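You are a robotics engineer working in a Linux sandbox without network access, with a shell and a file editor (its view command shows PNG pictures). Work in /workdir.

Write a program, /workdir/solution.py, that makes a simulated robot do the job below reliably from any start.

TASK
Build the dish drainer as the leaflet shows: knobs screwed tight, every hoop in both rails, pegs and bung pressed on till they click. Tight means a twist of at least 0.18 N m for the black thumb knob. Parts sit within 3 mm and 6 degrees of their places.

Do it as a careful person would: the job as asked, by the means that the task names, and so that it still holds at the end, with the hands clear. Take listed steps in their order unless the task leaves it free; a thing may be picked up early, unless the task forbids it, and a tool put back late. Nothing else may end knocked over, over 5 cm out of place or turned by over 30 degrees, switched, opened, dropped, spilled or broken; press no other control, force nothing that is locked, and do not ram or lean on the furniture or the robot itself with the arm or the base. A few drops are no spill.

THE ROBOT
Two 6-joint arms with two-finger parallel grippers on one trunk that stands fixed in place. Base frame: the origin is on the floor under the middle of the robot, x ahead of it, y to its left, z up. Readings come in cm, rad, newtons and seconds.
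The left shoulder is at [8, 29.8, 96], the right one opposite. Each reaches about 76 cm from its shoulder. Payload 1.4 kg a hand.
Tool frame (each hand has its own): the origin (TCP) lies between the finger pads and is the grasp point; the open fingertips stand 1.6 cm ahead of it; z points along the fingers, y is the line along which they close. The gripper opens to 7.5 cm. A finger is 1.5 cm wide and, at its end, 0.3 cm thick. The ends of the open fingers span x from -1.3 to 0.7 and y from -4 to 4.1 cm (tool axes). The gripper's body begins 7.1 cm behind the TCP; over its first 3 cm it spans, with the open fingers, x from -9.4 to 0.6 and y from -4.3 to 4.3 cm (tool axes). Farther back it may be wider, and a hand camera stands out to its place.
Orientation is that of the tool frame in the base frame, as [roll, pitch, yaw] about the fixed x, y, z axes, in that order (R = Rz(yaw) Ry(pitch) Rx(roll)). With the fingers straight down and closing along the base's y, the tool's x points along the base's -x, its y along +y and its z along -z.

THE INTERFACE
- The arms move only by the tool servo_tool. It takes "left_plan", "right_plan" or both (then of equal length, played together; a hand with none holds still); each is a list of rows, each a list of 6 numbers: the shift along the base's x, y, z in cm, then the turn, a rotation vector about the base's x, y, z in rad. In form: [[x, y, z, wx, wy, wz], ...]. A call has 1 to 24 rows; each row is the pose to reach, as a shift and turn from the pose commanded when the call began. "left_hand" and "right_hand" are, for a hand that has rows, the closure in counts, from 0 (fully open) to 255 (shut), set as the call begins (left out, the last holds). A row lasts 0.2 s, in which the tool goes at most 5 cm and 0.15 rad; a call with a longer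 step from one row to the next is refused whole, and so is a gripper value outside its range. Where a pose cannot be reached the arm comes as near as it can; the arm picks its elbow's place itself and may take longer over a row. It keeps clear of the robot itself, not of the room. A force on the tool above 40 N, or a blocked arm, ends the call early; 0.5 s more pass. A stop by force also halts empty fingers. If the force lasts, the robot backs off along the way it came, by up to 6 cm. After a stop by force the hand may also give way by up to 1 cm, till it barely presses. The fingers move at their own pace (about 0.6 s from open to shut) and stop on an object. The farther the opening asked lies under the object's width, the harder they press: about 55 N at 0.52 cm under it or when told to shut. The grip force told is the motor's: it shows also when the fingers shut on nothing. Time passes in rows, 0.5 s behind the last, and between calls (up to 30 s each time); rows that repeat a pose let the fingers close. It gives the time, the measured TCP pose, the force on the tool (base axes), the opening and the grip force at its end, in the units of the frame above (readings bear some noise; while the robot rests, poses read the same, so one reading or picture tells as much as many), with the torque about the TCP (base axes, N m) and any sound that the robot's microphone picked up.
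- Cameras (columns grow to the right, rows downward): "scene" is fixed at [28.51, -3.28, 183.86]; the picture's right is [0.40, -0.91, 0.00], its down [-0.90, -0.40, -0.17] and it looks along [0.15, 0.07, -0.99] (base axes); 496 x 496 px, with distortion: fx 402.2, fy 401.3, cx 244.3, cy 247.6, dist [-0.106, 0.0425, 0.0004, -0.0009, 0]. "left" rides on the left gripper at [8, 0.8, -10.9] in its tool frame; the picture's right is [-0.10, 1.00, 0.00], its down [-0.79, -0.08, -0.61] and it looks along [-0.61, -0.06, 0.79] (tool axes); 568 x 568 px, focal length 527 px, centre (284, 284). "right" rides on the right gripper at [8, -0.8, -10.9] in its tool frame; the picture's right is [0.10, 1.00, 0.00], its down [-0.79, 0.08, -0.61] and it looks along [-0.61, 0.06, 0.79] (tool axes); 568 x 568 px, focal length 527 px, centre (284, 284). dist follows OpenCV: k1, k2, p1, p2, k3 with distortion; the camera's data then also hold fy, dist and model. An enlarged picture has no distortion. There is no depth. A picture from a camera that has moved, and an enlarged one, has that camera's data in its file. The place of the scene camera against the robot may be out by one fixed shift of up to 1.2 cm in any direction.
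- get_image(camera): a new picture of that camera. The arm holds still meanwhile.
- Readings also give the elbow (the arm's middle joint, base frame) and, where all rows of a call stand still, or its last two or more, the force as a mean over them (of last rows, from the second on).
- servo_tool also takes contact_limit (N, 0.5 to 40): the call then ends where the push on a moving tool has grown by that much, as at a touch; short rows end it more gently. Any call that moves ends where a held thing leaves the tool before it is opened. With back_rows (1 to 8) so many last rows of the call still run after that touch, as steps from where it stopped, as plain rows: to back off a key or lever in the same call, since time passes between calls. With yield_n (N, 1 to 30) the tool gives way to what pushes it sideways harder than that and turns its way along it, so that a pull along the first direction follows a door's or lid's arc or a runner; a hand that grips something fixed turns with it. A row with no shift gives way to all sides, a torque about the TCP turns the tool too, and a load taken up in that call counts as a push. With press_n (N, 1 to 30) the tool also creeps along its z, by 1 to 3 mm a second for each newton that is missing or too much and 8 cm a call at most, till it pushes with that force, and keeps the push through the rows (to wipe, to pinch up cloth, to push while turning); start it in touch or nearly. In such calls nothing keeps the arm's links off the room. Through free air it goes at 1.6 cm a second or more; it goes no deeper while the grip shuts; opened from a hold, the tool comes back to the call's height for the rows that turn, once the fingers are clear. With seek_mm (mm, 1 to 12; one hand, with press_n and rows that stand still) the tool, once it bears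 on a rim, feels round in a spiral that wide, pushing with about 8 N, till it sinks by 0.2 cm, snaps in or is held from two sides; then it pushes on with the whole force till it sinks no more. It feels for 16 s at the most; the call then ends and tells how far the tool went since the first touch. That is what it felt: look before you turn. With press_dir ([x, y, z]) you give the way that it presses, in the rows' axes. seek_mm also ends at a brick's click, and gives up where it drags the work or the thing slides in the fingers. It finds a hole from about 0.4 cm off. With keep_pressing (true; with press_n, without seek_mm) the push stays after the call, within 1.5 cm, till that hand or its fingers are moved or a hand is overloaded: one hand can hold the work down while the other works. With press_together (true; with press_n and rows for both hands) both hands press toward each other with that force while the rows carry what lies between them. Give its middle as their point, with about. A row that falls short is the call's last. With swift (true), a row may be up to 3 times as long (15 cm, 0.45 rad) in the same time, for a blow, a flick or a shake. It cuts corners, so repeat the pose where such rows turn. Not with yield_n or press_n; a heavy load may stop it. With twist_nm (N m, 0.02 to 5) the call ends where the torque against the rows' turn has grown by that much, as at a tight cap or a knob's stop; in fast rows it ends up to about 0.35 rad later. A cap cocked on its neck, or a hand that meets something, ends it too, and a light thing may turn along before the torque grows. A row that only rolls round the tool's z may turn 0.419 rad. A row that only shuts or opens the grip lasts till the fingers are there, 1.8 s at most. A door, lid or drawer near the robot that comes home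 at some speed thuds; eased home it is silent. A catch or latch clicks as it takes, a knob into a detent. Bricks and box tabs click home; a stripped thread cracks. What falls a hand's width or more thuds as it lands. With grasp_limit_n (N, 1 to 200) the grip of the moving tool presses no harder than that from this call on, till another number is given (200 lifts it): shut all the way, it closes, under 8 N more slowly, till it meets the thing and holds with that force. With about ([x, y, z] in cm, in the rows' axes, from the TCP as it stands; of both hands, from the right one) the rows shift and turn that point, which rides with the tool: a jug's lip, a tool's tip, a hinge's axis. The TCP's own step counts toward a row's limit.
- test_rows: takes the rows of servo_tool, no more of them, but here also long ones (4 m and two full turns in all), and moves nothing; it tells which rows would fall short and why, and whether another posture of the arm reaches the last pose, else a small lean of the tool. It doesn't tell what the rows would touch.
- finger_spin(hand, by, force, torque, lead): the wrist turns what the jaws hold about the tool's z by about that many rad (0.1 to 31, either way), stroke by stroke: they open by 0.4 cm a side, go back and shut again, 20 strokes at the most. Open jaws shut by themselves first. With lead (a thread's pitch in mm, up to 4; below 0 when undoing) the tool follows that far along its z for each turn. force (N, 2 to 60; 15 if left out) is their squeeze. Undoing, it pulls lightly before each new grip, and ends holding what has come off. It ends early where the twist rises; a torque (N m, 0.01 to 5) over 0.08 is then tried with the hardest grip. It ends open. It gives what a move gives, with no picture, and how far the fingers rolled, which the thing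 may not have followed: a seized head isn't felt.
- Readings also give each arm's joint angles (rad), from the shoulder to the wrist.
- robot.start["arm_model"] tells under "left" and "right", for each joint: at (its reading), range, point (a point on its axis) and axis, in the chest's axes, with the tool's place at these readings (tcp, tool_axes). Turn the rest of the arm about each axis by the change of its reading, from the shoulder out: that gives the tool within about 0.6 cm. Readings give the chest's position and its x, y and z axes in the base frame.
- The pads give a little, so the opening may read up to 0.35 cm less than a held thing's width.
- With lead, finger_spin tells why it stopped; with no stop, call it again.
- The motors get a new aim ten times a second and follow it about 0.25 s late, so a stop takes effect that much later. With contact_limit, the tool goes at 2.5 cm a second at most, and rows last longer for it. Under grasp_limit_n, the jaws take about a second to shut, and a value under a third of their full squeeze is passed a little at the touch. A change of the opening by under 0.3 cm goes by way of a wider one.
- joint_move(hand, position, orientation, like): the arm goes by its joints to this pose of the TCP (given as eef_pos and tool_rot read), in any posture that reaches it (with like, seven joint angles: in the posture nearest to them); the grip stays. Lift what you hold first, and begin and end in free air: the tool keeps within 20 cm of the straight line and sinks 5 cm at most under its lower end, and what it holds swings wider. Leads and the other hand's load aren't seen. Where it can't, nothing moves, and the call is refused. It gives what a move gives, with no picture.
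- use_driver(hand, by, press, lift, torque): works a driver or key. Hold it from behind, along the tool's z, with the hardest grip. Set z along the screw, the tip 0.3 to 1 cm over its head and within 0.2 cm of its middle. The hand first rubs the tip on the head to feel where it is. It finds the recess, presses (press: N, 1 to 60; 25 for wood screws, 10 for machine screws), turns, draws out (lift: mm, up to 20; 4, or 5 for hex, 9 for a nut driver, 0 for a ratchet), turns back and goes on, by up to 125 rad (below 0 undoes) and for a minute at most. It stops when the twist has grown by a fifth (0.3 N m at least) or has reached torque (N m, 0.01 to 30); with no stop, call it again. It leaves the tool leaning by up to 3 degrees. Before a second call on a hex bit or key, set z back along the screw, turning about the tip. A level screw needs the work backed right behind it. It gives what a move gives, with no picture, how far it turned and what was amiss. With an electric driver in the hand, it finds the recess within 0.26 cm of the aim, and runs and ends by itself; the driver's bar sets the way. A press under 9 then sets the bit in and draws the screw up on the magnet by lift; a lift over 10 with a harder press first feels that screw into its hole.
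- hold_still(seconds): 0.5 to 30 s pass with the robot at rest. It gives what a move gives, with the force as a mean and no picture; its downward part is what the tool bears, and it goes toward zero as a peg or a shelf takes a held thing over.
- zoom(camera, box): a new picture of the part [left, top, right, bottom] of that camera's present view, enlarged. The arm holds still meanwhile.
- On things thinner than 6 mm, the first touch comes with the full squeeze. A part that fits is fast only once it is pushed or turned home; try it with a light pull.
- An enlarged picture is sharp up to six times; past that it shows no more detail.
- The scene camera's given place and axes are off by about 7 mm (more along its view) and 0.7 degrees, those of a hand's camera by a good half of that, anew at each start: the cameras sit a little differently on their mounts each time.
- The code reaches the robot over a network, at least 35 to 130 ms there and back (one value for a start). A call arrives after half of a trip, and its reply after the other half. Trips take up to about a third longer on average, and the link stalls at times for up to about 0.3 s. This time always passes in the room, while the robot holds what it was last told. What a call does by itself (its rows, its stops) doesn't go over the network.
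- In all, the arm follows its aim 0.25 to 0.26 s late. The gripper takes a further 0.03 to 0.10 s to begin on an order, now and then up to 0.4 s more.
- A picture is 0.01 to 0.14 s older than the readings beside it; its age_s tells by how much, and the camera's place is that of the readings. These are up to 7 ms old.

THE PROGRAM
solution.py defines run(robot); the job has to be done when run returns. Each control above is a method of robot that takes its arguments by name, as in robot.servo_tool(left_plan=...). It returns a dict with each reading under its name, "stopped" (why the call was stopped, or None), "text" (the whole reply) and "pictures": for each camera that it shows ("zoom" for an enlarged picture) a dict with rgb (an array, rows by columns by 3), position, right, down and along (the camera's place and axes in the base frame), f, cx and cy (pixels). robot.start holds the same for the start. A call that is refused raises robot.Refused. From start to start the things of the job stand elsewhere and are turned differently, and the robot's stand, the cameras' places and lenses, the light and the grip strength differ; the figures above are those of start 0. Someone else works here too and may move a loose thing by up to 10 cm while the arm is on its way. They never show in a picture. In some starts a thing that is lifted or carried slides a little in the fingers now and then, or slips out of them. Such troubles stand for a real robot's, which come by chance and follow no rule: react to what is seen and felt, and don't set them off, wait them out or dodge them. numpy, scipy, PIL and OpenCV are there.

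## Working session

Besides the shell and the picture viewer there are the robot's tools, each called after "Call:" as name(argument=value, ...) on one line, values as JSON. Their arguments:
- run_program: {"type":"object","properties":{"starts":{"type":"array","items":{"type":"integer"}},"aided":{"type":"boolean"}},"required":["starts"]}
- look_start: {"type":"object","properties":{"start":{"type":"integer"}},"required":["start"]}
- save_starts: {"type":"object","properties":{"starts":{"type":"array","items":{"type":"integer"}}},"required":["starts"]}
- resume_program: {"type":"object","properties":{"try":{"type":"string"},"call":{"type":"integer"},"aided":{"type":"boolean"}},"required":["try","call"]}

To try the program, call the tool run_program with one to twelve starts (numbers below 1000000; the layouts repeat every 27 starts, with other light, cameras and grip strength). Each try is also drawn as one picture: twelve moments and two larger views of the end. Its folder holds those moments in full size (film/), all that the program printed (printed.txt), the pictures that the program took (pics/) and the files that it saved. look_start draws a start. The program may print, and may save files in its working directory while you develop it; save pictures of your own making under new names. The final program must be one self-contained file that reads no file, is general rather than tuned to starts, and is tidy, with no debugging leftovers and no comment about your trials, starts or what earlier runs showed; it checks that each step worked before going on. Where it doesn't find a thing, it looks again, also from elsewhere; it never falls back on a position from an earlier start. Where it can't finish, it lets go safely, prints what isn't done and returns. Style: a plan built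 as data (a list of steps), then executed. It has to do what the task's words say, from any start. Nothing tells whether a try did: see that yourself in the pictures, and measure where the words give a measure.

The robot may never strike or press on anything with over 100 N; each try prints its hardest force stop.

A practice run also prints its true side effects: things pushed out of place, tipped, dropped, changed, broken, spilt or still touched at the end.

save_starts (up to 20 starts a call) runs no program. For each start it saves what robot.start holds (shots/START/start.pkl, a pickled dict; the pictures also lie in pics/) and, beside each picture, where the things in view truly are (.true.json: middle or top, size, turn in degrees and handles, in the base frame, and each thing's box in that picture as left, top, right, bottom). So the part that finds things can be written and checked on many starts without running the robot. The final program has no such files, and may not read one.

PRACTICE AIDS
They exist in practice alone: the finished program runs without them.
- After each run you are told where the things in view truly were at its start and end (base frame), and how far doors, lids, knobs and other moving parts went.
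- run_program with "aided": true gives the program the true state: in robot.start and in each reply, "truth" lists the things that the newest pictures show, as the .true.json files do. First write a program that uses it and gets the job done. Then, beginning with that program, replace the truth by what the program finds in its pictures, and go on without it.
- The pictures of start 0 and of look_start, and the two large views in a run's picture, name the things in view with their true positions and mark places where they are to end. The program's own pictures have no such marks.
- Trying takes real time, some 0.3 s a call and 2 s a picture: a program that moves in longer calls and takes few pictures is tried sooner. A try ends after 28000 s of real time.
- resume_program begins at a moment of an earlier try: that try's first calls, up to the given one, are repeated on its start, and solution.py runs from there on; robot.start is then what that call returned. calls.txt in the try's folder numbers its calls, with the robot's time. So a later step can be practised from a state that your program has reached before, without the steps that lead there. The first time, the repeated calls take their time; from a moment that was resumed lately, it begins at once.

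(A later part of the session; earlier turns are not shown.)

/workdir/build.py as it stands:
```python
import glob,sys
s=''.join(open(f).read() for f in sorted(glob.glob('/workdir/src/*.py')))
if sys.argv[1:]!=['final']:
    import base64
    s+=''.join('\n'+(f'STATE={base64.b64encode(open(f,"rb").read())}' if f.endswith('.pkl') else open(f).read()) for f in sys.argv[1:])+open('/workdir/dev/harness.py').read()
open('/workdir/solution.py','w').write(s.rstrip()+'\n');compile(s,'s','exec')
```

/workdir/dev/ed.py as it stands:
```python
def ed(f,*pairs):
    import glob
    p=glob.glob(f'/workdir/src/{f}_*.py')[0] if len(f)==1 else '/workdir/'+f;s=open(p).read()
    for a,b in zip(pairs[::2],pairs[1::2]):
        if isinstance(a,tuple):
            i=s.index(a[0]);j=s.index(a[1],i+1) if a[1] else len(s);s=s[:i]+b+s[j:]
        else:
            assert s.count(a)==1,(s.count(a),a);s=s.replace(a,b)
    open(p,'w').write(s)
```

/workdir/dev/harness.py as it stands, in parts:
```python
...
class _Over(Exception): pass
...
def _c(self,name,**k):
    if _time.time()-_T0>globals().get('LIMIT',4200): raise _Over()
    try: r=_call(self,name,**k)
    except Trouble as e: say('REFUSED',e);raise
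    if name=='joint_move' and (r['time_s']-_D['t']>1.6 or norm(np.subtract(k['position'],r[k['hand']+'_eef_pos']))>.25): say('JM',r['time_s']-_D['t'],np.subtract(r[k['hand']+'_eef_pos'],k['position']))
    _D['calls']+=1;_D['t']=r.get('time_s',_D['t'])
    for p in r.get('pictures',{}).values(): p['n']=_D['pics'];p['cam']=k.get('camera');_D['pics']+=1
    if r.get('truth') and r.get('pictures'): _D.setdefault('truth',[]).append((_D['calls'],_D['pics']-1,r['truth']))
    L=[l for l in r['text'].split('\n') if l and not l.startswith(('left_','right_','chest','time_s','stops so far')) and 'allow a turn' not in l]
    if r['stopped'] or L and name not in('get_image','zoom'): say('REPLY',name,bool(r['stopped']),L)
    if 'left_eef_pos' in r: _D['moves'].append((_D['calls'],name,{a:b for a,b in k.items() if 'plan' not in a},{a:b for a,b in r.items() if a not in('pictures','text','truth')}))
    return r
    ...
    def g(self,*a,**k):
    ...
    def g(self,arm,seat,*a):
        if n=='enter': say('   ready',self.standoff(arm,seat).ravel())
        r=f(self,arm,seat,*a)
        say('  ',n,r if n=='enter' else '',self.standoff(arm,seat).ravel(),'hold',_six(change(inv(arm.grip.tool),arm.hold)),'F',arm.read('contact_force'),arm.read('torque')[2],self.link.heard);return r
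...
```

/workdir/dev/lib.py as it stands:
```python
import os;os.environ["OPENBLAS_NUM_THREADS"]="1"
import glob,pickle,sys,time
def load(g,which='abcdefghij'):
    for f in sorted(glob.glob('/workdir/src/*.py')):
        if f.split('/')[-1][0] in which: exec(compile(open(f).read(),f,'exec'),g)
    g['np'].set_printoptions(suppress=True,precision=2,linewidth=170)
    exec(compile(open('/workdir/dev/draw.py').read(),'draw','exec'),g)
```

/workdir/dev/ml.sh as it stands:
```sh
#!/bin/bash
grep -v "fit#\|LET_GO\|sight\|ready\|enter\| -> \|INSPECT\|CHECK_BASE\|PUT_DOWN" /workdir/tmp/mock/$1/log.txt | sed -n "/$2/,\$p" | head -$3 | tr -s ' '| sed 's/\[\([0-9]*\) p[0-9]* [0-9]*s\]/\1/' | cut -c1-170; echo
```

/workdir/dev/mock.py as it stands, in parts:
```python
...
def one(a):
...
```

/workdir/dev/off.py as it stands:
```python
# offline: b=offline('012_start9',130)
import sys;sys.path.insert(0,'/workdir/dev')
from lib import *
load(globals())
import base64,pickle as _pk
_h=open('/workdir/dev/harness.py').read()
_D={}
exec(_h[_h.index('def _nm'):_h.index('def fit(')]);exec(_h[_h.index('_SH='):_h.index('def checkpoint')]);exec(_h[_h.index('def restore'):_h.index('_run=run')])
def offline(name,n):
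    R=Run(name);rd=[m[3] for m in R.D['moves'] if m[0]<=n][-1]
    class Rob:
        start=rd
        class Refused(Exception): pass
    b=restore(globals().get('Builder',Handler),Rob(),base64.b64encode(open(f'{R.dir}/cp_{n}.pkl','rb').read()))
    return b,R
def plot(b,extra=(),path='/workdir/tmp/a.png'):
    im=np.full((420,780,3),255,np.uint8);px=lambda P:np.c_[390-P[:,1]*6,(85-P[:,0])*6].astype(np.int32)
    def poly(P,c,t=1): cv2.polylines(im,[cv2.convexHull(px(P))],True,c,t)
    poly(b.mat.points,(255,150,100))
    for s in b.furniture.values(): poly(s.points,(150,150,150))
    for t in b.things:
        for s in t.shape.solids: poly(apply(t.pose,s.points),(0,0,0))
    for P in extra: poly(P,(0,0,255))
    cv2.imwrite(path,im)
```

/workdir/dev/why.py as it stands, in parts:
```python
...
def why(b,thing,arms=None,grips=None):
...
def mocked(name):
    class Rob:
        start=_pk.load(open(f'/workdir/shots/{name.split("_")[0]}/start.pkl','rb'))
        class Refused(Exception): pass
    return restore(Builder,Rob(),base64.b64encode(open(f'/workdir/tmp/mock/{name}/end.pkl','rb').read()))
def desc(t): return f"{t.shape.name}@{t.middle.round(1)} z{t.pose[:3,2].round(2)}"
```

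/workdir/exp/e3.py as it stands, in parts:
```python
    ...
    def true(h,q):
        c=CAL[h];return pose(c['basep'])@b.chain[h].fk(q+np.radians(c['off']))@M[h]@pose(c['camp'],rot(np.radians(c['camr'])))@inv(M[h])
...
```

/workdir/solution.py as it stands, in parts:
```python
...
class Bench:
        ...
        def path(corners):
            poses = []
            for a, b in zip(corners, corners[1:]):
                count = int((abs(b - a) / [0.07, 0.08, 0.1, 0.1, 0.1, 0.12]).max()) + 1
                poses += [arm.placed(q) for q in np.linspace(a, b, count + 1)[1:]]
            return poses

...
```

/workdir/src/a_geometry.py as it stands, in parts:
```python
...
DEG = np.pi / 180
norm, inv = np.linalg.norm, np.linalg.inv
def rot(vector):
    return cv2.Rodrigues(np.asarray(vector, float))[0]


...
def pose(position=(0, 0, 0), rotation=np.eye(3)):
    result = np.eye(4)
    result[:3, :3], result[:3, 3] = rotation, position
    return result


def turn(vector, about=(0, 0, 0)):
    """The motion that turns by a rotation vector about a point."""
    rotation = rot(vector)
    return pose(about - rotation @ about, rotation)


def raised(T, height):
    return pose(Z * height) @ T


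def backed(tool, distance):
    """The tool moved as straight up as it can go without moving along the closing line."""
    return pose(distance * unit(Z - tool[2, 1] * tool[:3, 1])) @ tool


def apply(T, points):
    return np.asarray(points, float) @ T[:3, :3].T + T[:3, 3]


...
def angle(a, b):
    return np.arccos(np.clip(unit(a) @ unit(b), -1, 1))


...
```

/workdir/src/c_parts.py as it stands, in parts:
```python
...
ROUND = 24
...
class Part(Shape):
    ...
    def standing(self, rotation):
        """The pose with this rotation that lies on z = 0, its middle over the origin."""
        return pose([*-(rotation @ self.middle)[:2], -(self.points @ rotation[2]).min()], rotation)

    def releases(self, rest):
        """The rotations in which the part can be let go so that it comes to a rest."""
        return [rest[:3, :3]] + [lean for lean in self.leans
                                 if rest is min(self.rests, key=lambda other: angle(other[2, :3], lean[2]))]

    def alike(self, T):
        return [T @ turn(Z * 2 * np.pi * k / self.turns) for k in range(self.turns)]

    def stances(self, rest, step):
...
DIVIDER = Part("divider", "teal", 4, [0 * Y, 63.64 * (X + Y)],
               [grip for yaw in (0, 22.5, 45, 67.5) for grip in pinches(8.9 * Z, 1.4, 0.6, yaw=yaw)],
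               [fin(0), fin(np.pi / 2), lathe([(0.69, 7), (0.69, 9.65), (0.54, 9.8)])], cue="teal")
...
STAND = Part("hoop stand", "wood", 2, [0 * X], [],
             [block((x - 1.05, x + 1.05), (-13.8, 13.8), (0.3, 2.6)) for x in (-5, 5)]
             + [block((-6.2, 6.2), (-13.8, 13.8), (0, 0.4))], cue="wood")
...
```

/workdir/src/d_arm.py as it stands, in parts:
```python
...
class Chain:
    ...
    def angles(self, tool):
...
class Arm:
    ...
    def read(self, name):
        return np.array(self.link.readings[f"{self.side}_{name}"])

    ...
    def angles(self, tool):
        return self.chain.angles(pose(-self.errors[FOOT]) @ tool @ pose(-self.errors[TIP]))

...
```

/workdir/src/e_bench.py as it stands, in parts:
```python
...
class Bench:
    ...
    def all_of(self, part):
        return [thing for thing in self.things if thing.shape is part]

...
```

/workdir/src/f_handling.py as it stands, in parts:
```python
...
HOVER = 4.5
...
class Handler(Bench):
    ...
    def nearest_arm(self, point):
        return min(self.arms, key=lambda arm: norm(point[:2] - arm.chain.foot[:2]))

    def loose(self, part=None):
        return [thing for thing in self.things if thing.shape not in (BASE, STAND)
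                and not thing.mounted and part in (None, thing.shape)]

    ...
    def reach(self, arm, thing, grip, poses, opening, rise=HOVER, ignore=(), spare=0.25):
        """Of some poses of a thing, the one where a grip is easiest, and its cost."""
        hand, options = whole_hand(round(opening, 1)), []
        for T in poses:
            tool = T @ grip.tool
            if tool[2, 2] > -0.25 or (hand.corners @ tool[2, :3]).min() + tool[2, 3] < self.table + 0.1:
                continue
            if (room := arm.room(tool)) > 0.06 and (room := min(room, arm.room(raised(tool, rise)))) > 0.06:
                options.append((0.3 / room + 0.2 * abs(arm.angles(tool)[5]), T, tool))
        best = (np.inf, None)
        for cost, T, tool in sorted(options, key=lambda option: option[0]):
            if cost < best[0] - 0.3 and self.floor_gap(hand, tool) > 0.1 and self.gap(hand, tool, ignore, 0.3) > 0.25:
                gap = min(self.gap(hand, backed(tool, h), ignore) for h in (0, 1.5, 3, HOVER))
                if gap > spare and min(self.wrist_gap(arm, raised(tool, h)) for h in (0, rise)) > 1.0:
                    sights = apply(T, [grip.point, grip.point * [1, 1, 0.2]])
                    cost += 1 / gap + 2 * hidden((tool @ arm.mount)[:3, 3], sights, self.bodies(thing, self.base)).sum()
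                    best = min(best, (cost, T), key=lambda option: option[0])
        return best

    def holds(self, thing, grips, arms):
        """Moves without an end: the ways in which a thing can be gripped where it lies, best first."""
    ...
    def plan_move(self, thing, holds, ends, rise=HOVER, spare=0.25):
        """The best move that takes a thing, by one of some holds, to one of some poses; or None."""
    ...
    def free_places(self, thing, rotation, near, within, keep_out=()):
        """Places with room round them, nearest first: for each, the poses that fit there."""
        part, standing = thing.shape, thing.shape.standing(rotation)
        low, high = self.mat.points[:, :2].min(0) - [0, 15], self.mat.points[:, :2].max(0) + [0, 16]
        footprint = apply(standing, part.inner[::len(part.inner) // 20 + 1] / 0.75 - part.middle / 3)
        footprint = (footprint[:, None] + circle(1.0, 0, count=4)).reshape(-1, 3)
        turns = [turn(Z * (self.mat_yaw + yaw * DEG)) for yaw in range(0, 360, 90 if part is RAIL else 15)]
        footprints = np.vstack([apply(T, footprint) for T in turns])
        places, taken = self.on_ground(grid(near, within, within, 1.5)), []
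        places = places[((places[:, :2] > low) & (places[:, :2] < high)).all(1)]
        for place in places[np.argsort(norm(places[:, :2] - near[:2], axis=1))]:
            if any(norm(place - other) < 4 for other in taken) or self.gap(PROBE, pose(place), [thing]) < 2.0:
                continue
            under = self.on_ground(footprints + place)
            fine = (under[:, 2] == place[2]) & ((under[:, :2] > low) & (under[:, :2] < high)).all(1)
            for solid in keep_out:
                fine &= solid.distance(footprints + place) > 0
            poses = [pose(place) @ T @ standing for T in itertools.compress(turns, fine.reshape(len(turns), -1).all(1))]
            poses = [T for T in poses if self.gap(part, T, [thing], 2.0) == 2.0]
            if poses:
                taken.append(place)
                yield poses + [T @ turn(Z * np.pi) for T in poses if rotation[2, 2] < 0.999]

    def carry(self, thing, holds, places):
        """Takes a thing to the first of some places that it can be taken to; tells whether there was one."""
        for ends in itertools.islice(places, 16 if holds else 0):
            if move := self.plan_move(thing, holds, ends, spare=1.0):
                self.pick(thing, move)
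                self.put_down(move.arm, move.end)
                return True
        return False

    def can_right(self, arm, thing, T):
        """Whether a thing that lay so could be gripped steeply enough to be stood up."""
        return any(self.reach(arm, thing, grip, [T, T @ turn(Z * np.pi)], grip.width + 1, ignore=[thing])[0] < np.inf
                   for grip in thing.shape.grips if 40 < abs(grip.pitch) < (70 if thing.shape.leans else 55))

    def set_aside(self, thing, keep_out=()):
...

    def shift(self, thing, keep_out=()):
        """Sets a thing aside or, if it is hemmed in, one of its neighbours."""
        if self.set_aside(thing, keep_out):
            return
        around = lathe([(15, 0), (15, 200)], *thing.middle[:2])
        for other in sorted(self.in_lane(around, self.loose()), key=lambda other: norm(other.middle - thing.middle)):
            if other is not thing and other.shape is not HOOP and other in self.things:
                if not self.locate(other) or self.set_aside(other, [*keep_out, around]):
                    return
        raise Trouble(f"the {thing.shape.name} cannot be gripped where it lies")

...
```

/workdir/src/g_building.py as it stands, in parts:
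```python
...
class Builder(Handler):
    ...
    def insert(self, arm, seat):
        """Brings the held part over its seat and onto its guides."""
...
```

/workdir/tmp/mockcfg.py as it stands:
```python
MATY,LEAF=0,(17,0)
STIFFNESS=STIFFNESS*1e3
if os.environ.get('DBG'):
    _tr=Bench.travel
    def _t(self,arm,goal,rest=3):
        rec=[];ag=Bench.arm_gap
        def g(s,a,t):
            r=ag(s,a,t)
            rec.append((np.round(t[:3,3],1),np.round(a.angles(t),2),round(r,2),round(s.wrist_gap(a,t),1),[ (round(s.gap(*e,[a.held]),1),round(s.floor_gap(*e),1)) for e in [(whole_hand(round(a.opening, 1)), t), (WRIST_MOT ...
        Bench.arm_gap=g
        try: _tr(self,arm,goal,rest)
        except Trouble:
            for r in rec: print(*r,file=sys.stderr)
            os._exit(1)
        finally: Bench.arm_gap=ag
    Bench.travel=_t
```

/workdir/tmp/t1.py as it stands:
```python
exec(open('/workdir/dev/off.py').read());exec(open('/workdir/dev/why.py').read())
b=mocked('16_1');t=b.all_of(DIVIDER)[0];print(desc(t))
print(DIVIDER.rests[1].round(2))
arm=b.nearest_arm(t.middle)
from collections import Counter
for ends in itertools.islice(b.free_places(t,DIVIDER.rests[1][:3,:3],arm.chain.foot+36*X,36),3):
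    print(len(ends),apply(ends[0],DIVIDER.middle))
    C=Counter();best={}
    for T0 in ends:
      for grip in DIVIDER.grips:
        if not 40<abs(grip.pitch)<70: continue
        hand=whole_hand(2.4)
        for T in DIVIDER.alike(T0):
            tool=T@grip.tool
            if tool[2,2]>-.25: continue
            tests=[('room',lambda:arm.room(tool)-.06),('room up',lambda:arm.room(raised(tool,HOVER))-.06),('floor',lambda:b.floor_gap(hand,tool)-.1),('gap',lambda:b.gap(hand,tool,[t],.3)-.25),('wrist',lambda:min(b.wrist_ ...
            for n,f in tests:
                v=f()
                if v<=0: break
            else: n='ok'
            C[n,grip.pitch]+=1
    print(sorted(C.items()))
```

```bash
cd /workdir; cat > tmp/e1.py <<'E'
import sys;sys.path.insert(0,'dev')
from ed import ed
ed('f','''        return any(self.reach(arm, thing, grip, [T, T @ turn(Z * np.pi)], grip.width + 1, ignore=[thing])[0] < np.inf
                   for grip in thing.shape.grips if 40 < abs(grip.pitch) < (70 if thing.shape.leans else 55))
''','''        part = thing.shape
        poses = part.alike(T)[::max(part.turns // 4, 1)]
        return any(self.reach(arm, thing, grip, poses, grip.width + 1, ignore=[thing])[0] < np.inf
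                   for grip in part.grips if 40 < abs(grip.pitch) < (70 if part.leans else 55))
''',
'''            if (room := arm.room(tool)) > 0.06 and (room := min(room, arm.room(raised(tool, rise)))) > 0.06:
                options.append((0.3 / room + 0.2 * abs(arm.angles(tool)[5]), T, tool))
''','''            if arm.room(tool) > 0.06:
                room = min(map(arm.room, (tool, raised(tool, rise), backed(tool, HOVER))))
                if room > 0.06:
                    options.append((0.3 / room + 0.2 * abs(arm.angles(tool)[5]), T, tool))
''')
E
python tmp/e1.py; (python dev/mock.py 16:1 8:0 2>&1 | tail -8)
```

```text
8:0 sim 1240 cpu 60 puts 7 hits [] base [39.1  1. ] rows [30, 30, 29, 30] The dish drainer is built.
16:1 sim 1216 cpu 72 puts 10 hits [] base [43.1 -5. ] rows [30, 30, 29, 30] mount divider 1: the divider cannot be gripped where it lies | mount divider 1:  | Not done: mount divider 1
```

```bash
cd /workdir; bash dev/ml.sh 16_1 "mount divider" 40;  python tmp/t1.py | head -1
```

```text
570 ===== mount divider 1
570 EXAMINE divider@[ 43.64 -42.3 75.86] T90
575 SET_ASIDE divider@[ 43.64 -42.3 75.86] T90 
575 EXAMINE peg@[ 49.62 -41.42 74.7 ] T0
577 SET_ASIDE peg@[ 49.62 -41.42 74.7 ] T0 
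577 GRASP peg@[ 49.62 -41.42 74.7 ] T0 move(right c=2.8 g=0.25 z0=[ 0.12 -0.05 -0.99] to [ 36. -30. 74.7] x1=[-0.99 0. -0.13])
590 EXAMINE divider@[ 43.64 -42.3 75.86] T90
595 SET_ASIDE divider@[ 43.64 -42.3 75.86] T90 
595 RECOVER
598 EXAMINE divider@[ 43.64 -42.3 75.86] T90
602 SET_ASIDE divider@[ 43.64 -42.3 75.86] T90 
602 RECOVER
605 EXAMINE divider@[ 43.64 -42.3 75.86] T90
610 SET_ASIDE divider@[ 43.64 -42.3 75.86] T90 
610 CHECKPOINT 610 
610 ===== take the hands away

divider@[ 43.7 -47.2  75.9] z[ 0.01 -1.   -0.  ]
```

```bash
cd /workdir; cat > tmp/t1.py <<'E'
exec(open('/workdir/dev/off.py').read());exec(open('/workdir/dev/why.py').read())
b=mocked('16_1');t=b.all_of(DIVIDER)[0];print(desc(t));print([desc(x) for x in b.loose()], b.base.pose[:3,3])
arm=b.nearest_arm(t.middle)
H=b.holds(t,DIVIDER.grips,b.arms);print([(round(h.cost,1),h.grip.pitch,h.opening) for h in H])
why(b,t)
for ends in itertools.islice(b.free_places(t,DIVIDER.rests[1][:3,:3],arm.chain.foot+36*X,36),16):
    ok=[T for T in ends if b.can_right(arm,t,T)]
    print(len(ends),apply(ends[0],DIVIDER.middle),len(ok),[int(math.degrees(math.atan2(T[1,2],T[0,2]))) for T in ok[:len(ok)//2]],'|',[int(math.degrees(math.atan2(T[1,2],T[0,2]))) for T in ends if b.plan_move(t,H,DIVIDER.alike(T),spare=1.)])
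E
python tmp/t1.py; python - <<'E'
import json,glob
for f in glob.glob('/workdir/shots/16/pics/*scene*.true.json'):
    for t in json.load(open(f)): print(t)
E
```

```text
divider@[ 43.7 -47.2  75.9] z[ 0.01 -1.   -0.  ]
['divider@[ 43.7 -47.2  75.9] z[ 0.01 -1.   -0.  ]', 'peg@[ 49.5 -28.5  79.3] z[ 0. -0.  1.]', 'peg@[ 36.  -30.   79.3] z[-0. -0.  1.]', 'peg@[ 42.  -30.   79.2] z[0. 0. 1.]'] [43.1 -5.  74.7]
[(np.float64(5.9), np.float64(112.5), 3.4), (np.float64(7.1), np.float64(120.0), 3.4), (np.float64(7.4), np.float64(112.5), 3.4), (np.float64(7.5), np.float64(112.5), 2.4), (np.float64(7.9), np.float64(120.0), 2.4), (np.float64(8.1), np.float64(120.0), 3.4), (np.float64(8.2), np.float64(127.5), 2.4), (np.float64(8.7), np.float64(112.5), 3.4)]
left {'room': 246}
    room (np.float64(-0.36), np.float64(-157.5), array([ 0.28, -0.92, -0.27]), array([-0.65, -0.39,  0.65]))
right {'floor': 62, 'room up': 2, 'room': 138, 'gap': 36, 'wrist': 4, 'ok': 4}
    floor (np.float64(-0.03), np.float64(60.0), array([ 0.33,  0.5 , -0.8 ]), array([-0.2 ,  0.86,  0.46]))
    room up (np.float64(-0.03), np.float64(-135.0), array([-0.49, -0.71, -0.5 ]), array([ 0.51, -0.7 ,  0.5 ]))
    room (np.float64(-0.0), np.float64(-90.0), array([-0.,  0., -1.]), array([ 0.01, -1.  , -0.  ]))
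    gap (np.float64(-0.03), np.float64(127.5), array([ 0.31, -0.61, -0.73]), array([ 0.22,  0.8 , -0.56]))
    wrist (np.float64(-0.83), np.float64(105.0), array([ 0.  , -0.26, -0.97]), array([-0.01,  0.97, -0.26]))
    ok (2.0, np.float64(120.0), array([ 0.62, -0.49, -0.61]), array([ 0.34,  0.87, -0.35]))
4 [ 43.5  -36.    76.56] 2 [-165] | [14, 14]
2 [ 37.5  -36.    76.56] 0 [] | [14, 14]
22 [ 48.   -36.    76.56] 8 [150, 165, 180, -165] | [0, 14, 45, 0, 14, 45]
8 [ 40.5  -39.    76.56] 4 [180, -165] | [-15, 0, -15, 0]
12 [ 52.5  -34.5   76.56] 6 [-165, -150, -135] | [14, 30, 14, 30]
8 [ 34.5  -39.    76.56] 0 [] | [-15, 0, -15, 0]
2 [ 31.5  -36.    76.56] 2 [90] | [90, 90]
8 [ 51.   -39.    76.56] 4 [180, -165] | [-15, 0, -15, 0]
2 [ 55.5  -30.    76.56] 0 [] | []
6 [ 42.   -45.    75.86] 2 [180] | [0, 14, 0, 14]
18 [ 55.5  -37.5   76.56] 8 [165, 180, -165, -150] | [-30, -15, 0, 14, -30, -15, 0, 14]
6 [ 46.5  -45.    75.86] 2 [180] | [0, 14, 0, 14]
6 [ 37.5  -45.    75.86] 0 [] | [0, 14, 0, 14]
30 [ 58.5  -33.    76.56] 14 [105, -165, -150, -135, -120, -105, -90] | [45, -90, -59, 45, -90, -59]
26 [ 58.5  -27.    76.56] 10 [-150, -135, -120, -105, -90] | [45, 60, 45, 60]
6 [ 51.   -45.    75.86] 2 [180] | [0, 14, 0, 14]
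time_s
things
```

```bash
cd /workdir; cat > tmp/e1.py <<'E'
import sys;sys.path.insert(0,'dev')
from ed import ed
ed('f',('    def can_right(','    def shift('),'''    def can_grip(self, arm, thing, T, grips):
        poses = thing.shape.alike(T)[::max(thing.shape.turns // 4, 1)]
        return any(self.reach(arm, thing, grip, poses, grip.width + 1, ignore=[thing])[0] < np.inf for grip in grips)

    def set_aside(self, thing, keep_out=()):
        """Moves a thing to a handy place: upright, or lying so that the next grip can right it or turn it round."""
        part, arm = thing.shape, self.nearest_arm(thing.middle)
        tilt, holds = angle(thing.pose[:3, 2], Z), self.holds(thing, part.grips, self.arms)
        righting = [grip for grip in part.grips if 40 < abs(grip.pitch) < (70 if part.leans else 55)]
        turning = [grip for grip in part.grips if grip.pitch == -90]
        for rest in part.rests:
            new_tilt = angle(rest[:3, 2], Z)
            if new_tilt > tilt + 0.6:
                break
            next_grips = [righting, turning] if 1 < new_tilt < 2 else [None]
            for grips, rotation in itertools.product(next_grips, part.releases(rest)):
                places = ([T for T in ends if not grips or self.can_grip(arm, thing, T, grips)]
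                          for ends in self.free_places(thing, rotation, arm.chain.foot + 36 * X, 36, keep_out)
                          if new_tilt < tilt - 0.3 or norm(apply(ends[0], part.middle) - thing.middle) > 2)
                if self.carry(thing, holds, places):
                    return True
        return False

''')
E
python tmp/e1.py; (python dev/mock.py 16:1 3:1 2>&1 | tail -8);  bash dev/ml.sh 16_1 "mount divider" 20
```

```text
3:1 sim 1341 cpu 64 puts 10 hits [] base [39. 13.] rows [16, 16, 30, 30] The dish drainer is built.
16:1 sim 1216 cpu 81 puts 10 hits [] base [43.1 -5. ] rows [30, 30, 29, 30] mount divider 1: the divider cannot be gripped where it lies | mount divider 1:  | Not done: mount divider 1
570 ===== mount divider 1
570 EXAMINE divider@[ 43.64 -42.3 75.86] T90
575 SET_ASIDE divider@[ 43.64 -42.3 75.86] T90 
575 EXAMINE peg@[ 49.62 -41.42 74.7 ] T0
577 SET_ASIDE peg@[ 49.62 -41.42 74.7 ] T0 
577 GRASP peg@[ 49.62 -41.42 74.7 ] T0 move(right c=2.8 g=0.25 z0=[ 0.12 -0.05 -0.99] to [ 36. -30. 74.7] x1=[-0.99 0. -0.13])
590 EXAMINE divider@[ 43.64 -42.3 75.86] T90
595 SET_ASIDE divider@[ 43.64 -42.3 75.86] T90 
595 RECOVER
598 EXAMINE divider@[ 43.64 -42.3 75.86] T90
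602 SET_ASIDE divider@[ 43.64 -42.3 75.86] T90 
602 RECOVER
605 EXAMINE divider@[ 43.64 -42.3 75.86] T90
610 SET_ASIDE divider@[ 43.64 -42.3 75.86] T90 
610 CHECKPOINT 610 
610 ===== take the hands away
```

```bash
cd /workdir; cat > tmp/t1.py <<'E'
exec(open('/workdir/dev/off.py').read());exec(open('/workdir/dev/why.py').read())
b=mocked('16_1');t=b.all_of(DIVIDER)[0]
arm=b.nearest_arm(t.middle)
print(arm.chain.limits/DEG)
H=b.holds(t,DIVIDER.grips,b.arms)
b.things=[b.base,t]+b.all_of(STAND)
for x in (38,44,50,56):
  print('x',x)
  for yaw in range(-180,180,30):
    R=rot(Z*(yaw+45)*DEG)@DIVIDER.rests[1][:3,:3]
    T=pose((x,-36,74.7))@DIVIDER.standing(R)
    print('  ',round(math.degrees(math.atan2(T[1,2],T[0,2]))),sorted({int(g.pitch) for g in DIVIDER.grips if b.can_grip(arm,t,T,[g])}))
E
python tmp/t1.py
```

```text
[[-148.    173.  ]
 [ -88.    118.  ]
 [  17.19  161.24]
 [ -74.25  101.75]
 [ -88.     88.  ]
 [-118.    118.  ]]
x 38
   -180 [-120, -112, -105, -97, -90, -82, -75, -67, -60, -52, -45]
   -150 [-127, -120, -112, -105, -97, -90, -82, -75, -67, -60, -52, -45, -37, 60, 75]
   -120 [-127, -120, -112, -105, -97, -90, -82, -75, -67, -60, -52, -45, 60, 67, 75, 82, 90, 97, 105, 112, 120]
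   -90 [-127, -120, -112, -105, -97, -90, -82, -75, -67, 75, 82, 90, 97, 105, 112, 120, 127, 135]
   -60 [67, 75, 82, 90, 97, 105, 112, 120, 127, 135]
   -30 [67, 75, 82, 90, 97, 105, 112, 120, 127, 135, 142]
   0 [75, 82, 90, 97, 105, 112, 120, 127, 135, 142]
   30 [67, 75, 82, 90, 97, 105, 112, 120, 127, 135, 142]
   60 [-127, -120, -112, -105, -97, -90, -82, -75, 60, 67, 75, 82, 90, 97, 105, 112, 120, 127, 135, 142]
   90 [-127, -120, -112, -105, -97, -90, -82, -75, -67, -60, -52, -45, 60, 67, 75, 82, 90, 97, 105, 112, 120, 127]
   120 [-127, -120, -112, -105, -97, -90, -82, -75, -67, -60, -52, -45, -37, 60, 67, 75, 82, 90, 97]
   150 [-120, -112, -105, -97, -90, -82, -75, -67, -60, -52, -45]
x 44
   -180 [-112, -105, -97, -90, -82, -75, -67, -60, -52, -45, -37]
   -150 [-120, -112, -105, -97, -90, -82, -75, -67, -60, -52, -45, -37]
   -120 [-127, -120, -112, -105, -97, -90, -82, -75, -67, -60, -52, -45, -37, 60, 67, 75, 82, 90, 97, 105, 112]
   -90 [-127, -120, -112, -105, -97, -90, -82, -75, -67, -60, 75, 82, 90, 97, 105, 112, 120, 127, 135]
   -60 [75, 82, 90, 97, 105, 112, 120, 127, 135]
   -30 [75, 82, 90, 97, 105, 112, 120, 127, 135, 142]
   0 [82, 90, 97, 105, 112, 120, 127, 135, 142]
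   30 [67, 75, 82, 90, 97, 105, 112, 120, 127, 135, 142]
   60 [-127, -120, -112, -105, -97, -90, -82, 60, 67, 75, 82, 90, 97, 105, 112, 120, 127, 135, 142]
   90 [-135, -127, -120, -112, -105, -97, -90, -82, -75, -67, -60, -52, -45, 60, 67, 75, 82, 90, 97, 105, 112, 120, 127, 135]
   120 [-120, -112, -105, -97, -90, -82, -75, -67, -60, -52, -45, 60, 67, 75, 82, 90, 97]
   150 [-120, -112, -105, -97, -90, -82, -75, -67, -60, -52, -45, -37]
x 50
   -180 [-105, -97, -90, -82, -75, -67, -60, -52, -45, -37]
   -150 [-112, -105, -97, -90, -82, -75, -67, -60, -52, -45, -37]
   -120 [-120, -112, -105, -97, -90, -82, -75, -67, -60, -52, -45, -37, 60, 67, 75, 82, 90, 97, 105, 112]
   -90 [-127, -120, -112, -105, -97, -90, -82, -75, -67, -60, 75, 82, 90, 97, 105, 112, 120, 127, 135]
   -60 [75, 82, 90, 97, 105, 112, 120, 127, 135]
   -30 [90, 97, 105, 112, 120, 127, 135, 142]
   0 [97, 105, 112, 120, 127, 135, 142]
   30 [82, 90, 97, 105, 112, 120, 127, 135, 142]
   60 [-127, -120, -112, -105, -97, -90, 75, 82, 90, 97, 105, 112, 120, 127, 135, 142]
   90 [-135, -127, -120, -112, -105, -97, -90, -82, -75, -67, -60, -52, -45, 60, 67, 75, 82, 90, 97, 105, 112, 120, 127, 135]
   120 [-120, -112, -105, -97, -90, -82, -75, -67, -60, -52, -45, 60, 67, 75, 82]
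   150 [-105, -97, -90, -82, -75, -67, -60, -52, -45]
x 56
   -180 [-90, -82, -75, -67, -60, -52, -45, -37]
   -150 [-105, -97, -90, -82, -75, -67, -60, -52, -45, -37]
   -120 [-112, -105, -97, -90, -82, -75, -67, -60, -52, -45, -37, 60, 67, 75, 82, 90, 97, 105, 112]
   -90 [-127, -120, -112, -105, -97, -90, -82, -75, -67, -60, 75, 82, 90, 97, 105, 112, 120, 127, 135]
   -60 [82, 90, 97, 105, 112, 120, 127, 135]
   -30 [97, 105, 112, 120, 127, 135, 142]
   0 [105, 112, 120, 127, 135, 142]
   30 [90, 97, 105, 112, 120, 127, 135, 142]
   60 [-127, -120, -112, -105, -97, -90, 75, 82, 90, 97, 105, 112, 120, 127, 135, 142]
   90 [-120, -112, -105, -97, -90, -82, -75, -67, -60, -52, -45, 60, 67, 75, 82, 90, 97, 105, 112, 120, 127, 135]
   120 [-112, -105, -97, -90, -82, -75, -67, -60, -52, -45, 60, 67, 75]
   150 [-97, -90, -82, -75, -67, -60, -52, -45]
```

```bash
cd /workdir; cat > tmp/t1.py <<'E'
exec(open('/workdir/dev/off.py').read());exec(open('/workdir/dev/why.py').read())
import time
b=mocked('16_1');t=b.all_of(DIVIDER)[0]
arm=b.nearest_arm(t.middle)
H=b.holds(t,DIVIDER.grips,b.arms)
tu=[g for g in DIVIDER.grips if g.pitch==-90];ri=[g for g in DIVIDER.grips if 40<abs(g.pitch)<55]
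t0=time.time()
f=lambda L:[int(round(math.degrees(math.atan2(T[1,2],T[0,2])))) for T in L]
for ends in itertools.islice(b.free_places(t,DIVIDER.rests[1][:3,:3],arm.chain.foot+36*X,36),45):
    ends=ends[:len(ends)//2]
    ok=[T for T in ends if b.can_grip(arm,t,T,tu)]
    print(round(time.time()-t0),len(ends),apply(ends[0],DIVIDER.middle),f(ok),'|',f([T for T in ok if b.plan_move(t,H,[T,T@turn(Z*np.pi)],spare=1.)]),f([T for T in ok if b.plan_move(t,H,DIVIDER.alike(T),spare=1.)]))
E
python tmp/t1.py
```

```text
0 2 [ 43.5  -36.    76.56] [-165] | [] []
0 1 [ 37.5  -36.    76.56] [] | [] []
0 11 [ 48.   -36.    76.56] [105, 120, 135, 150, 165, 180, -165] | [] []
0 4 [ 40.5  -39.    76.56] [180, -165] | [] []
0 6 [ 52.5  -34.5   76.56] [] | [] []
0 4 [ 34.5  -39.    76.56] [180, -165] | [] []
0 1 [ 31.5  -36.    76.56] [90] | [] [90]
0 4 [ 51.   -39.    76.56] [180, -165] | [] []
0 1 [ 55.5  -30.    76.56] [] | [] []
0 3 [ 42.   -45.    75.86] [180] | [] []
0 9 [ 55.5  -37.5   76.56] [150, 165, 180, -165, -150] | [] []
1 3 [ 46.5  -45.    75.86] [180] | [] []
1 3 [ 37.5  -45.    75.86] [180] | [] []
1 15 [ 58.5  -33.    76.56] [105, 120, -165, -75] | [] []
1 13 [ 58.5  -27.    76.56] [-165] | [] []
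1 3 [ 51.   -45.    75.86] [180] | [] []
1 7 [ 58.5  -22.5   76.56] [] | [] []
1 1 [ 33.   -46.5   75.86] [] | [] []
1 24 [ 42.   -49.5   75.86] [45, 60, 75, 90, 105, 120, 135, 150, 165, 180, -165, -150, -135] | [-135] [45, 60, -135]
1 2 [ 61.5  -30.    76.56] [90, -90] | [] [-90]
1 24 [ 37.5  -49.5   75.86] [45, 60, 75, 105, 120, 135, 150, 165, 180, -165, -150, -135] | [-135] [45, 60, -135]
1 24 [ 46.5  -49.5   75.86] [45, 60, 75, 90, 105, 120, 135, 150, 165, 180, -165, -150, -135] | [] [45, 60, -135]
1 3 [ 55.5  -45.    75.86] [180] | [] []
1 1 [ 61.5  -36.    76.56] [90] | [] [90]
1 7 [ 58.5  -18.    76.56] [] | [] []
1 24 [ 51.   -49.5   75.86] [45, 60, 75, 90, 105, 120, 135, 150, 165, 180, -165, -150, -135] | [] [45, 60]
2 6 [ 33.   -51.    75.86] [45, 120] | [] []
2 7 [ 58.5  -13.5   76.56] [-120, -105] | [] []
2 24 [ 55.5  -49.5   75.86] [45, 60, 75, 90, 180, -165, -150, -135] | [] [45, 60]
2 4 [ 42.   -54.    75.86] [180, -165] | [] []
2 4 [ 37.5  -54.    75.86] [180, -165] | [] []
2 4 [ 46.5  -54.    75.86] [180, -165] | [] []
2 2 [ 60.   -48.    75.86] [] | [] []
2 4 [ 51.   -54.    75.86] [180, -165] | [] []
2 8 [58.5  -9.   76.56] [-105] | [] []
2 4 [ 55.5  -54.    75.86] [180, -165] | [] []
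2 8 [58.5  -4.5  76.56] [] | [] []
2 7 [58.5   0.   76.56] [] | [] []
2 7 [58.5   4.5  76.56] [] | [] []
```

```bash
cd /workdir; cat > tmp/e1.py <<'E'
import sys;sys.path.insert(0,'dev')
from ed import ed
ed('c','''    def alike(self, T):
        return [T @ turn(Z * 2 * np.pi * k / self.turns) for k in range(self.turns)]
''','''    def alike(self, T, most=ROUND):
        """Poses in which the part looks as it does in the given one."""
        count = min(self.turns, most)
        return [T @ turn(Z * 2 * np.pi * k / count) for k in range(count)]
''')
ed('f','''        poses = thing.shape.alike(T)[::max(thing.shape.turns // 4, 1)]
''','''        poses = thing.shape.alike(T, 4)
''','''                yield poses + [T @ turn(Z * np.pi) for T in poses if rotation[2, 2] < 0.999]
''','''                yield [each for T in poses for each in part.alike(T, 4 if rotation[2, 2] < 0.999 else 1)]
''','''itertools.islice(places, 16 if holds else 0)''','''itertools.islice(places, 24 if holds else 0)''')
E
python tmp/e1.py; (python dev/mock.py 16:1 16:0 2>&1 | tail -8);  bash dev/ml.sh 16_1 "mount divider" 20
```

```text
16:0 sim 1318 cpu 56 puts 9 hits [] base [43.1 -5. ] rows [30, 30, 29, 30] The dish drainer is built.
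16:1 sim 1375 cpu 66 puts 11 hits [] base [43.1 -5. ] rows [30, 30, 29, 30] The dish drainer is built.
570 ===== mount divider 1
570 EXAMINE divider@[ 43.64 -42.3 75.86] T90
575 SET_ASIDE divider@[ 43.64 -42.3 75.86] T90 
575 GRASP divider@[ 43.64 -42.3 75.86] T90 move(right c=10.6 g=3.75 z0=[ 0.36 -0.38 -0.85] to [ 36.95 -31.76 76.56] x1=[ 0.59 0.73 -0.35])
588 EXAMINE divider@[ 36.95 -31.76 76.41] T90
593 SET_ASIDE divider@[ 36.95 -31.76 76.56] T90 
593 GRASP divider@[ 36.95 -31.76 76.56] T90 move(right c=5.4 g=1.75 z0=[ 0.57 0.38 -0.73] to [ 36. -30. 74.7] x1=[0.23 0.56 0.79])
607 EXAMINE divider@[ 36. -30. 74.55] T0
610 GRASP divider@[ 36. -30. 74.7] T0 move(right c=7.6 g=0.50 z0=[ 0.26 -0. -0.97] to [ 48.28 -19.6 75.52] x1=[-0.97 0. -0.26])
633 ===== mount peg 1
633 EXAMINE peg@[ 42. -30. 74.55] T0
636 GRASP peg@[ 42. -30. 74.7] T0 move(right c=2.9 g=0.25 z0=[ 0.13 0. -0.99] to [ 43.1 -15.8 75.32] x1=[-0.7 -0.7 -0.13])
650 SNAP right 22
655 ===== mount peg 2
655 EXAMINE peg@[ 49.5 -28.5 74.55] T0
658 GRASP peg@[ 49.5 -28.5 74.7] T0 move(right c=2.9 g=0.25 z0=[ 0.13 -0. -0.99] to [ 37.3 -15.8 75.32] x1=[-0.26 -0.96 -0.13])
673 SNAP right 22
678 ===== mount peg 3
678 EXAMINE peg@[ 49.62 -41.42 74.7 ] T0
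681 GRASP peg@[ 49.62 -41.42 74.7 ] T0 move(right c=2.8 g=0.25 z0=[ 0.12 -0.05 -0.99] to [ 37.3 -21.5 75.32] x1=[-0.96 -0.26 -0.13])
```

```bash
cd /workdir; sed -i "s/get('LIMIT',4200)/get('LIMIT',5000)/" dev/harness.py; python build.py; python -c "import ast;ast.parse(open('solution.py').read())"; rm -rf tmp/snap/src029; cp -r src tmp/snap/src029; df -h . | tail -1
```

```text
/dev/vda        252G  3.9G   78G   5% /
```

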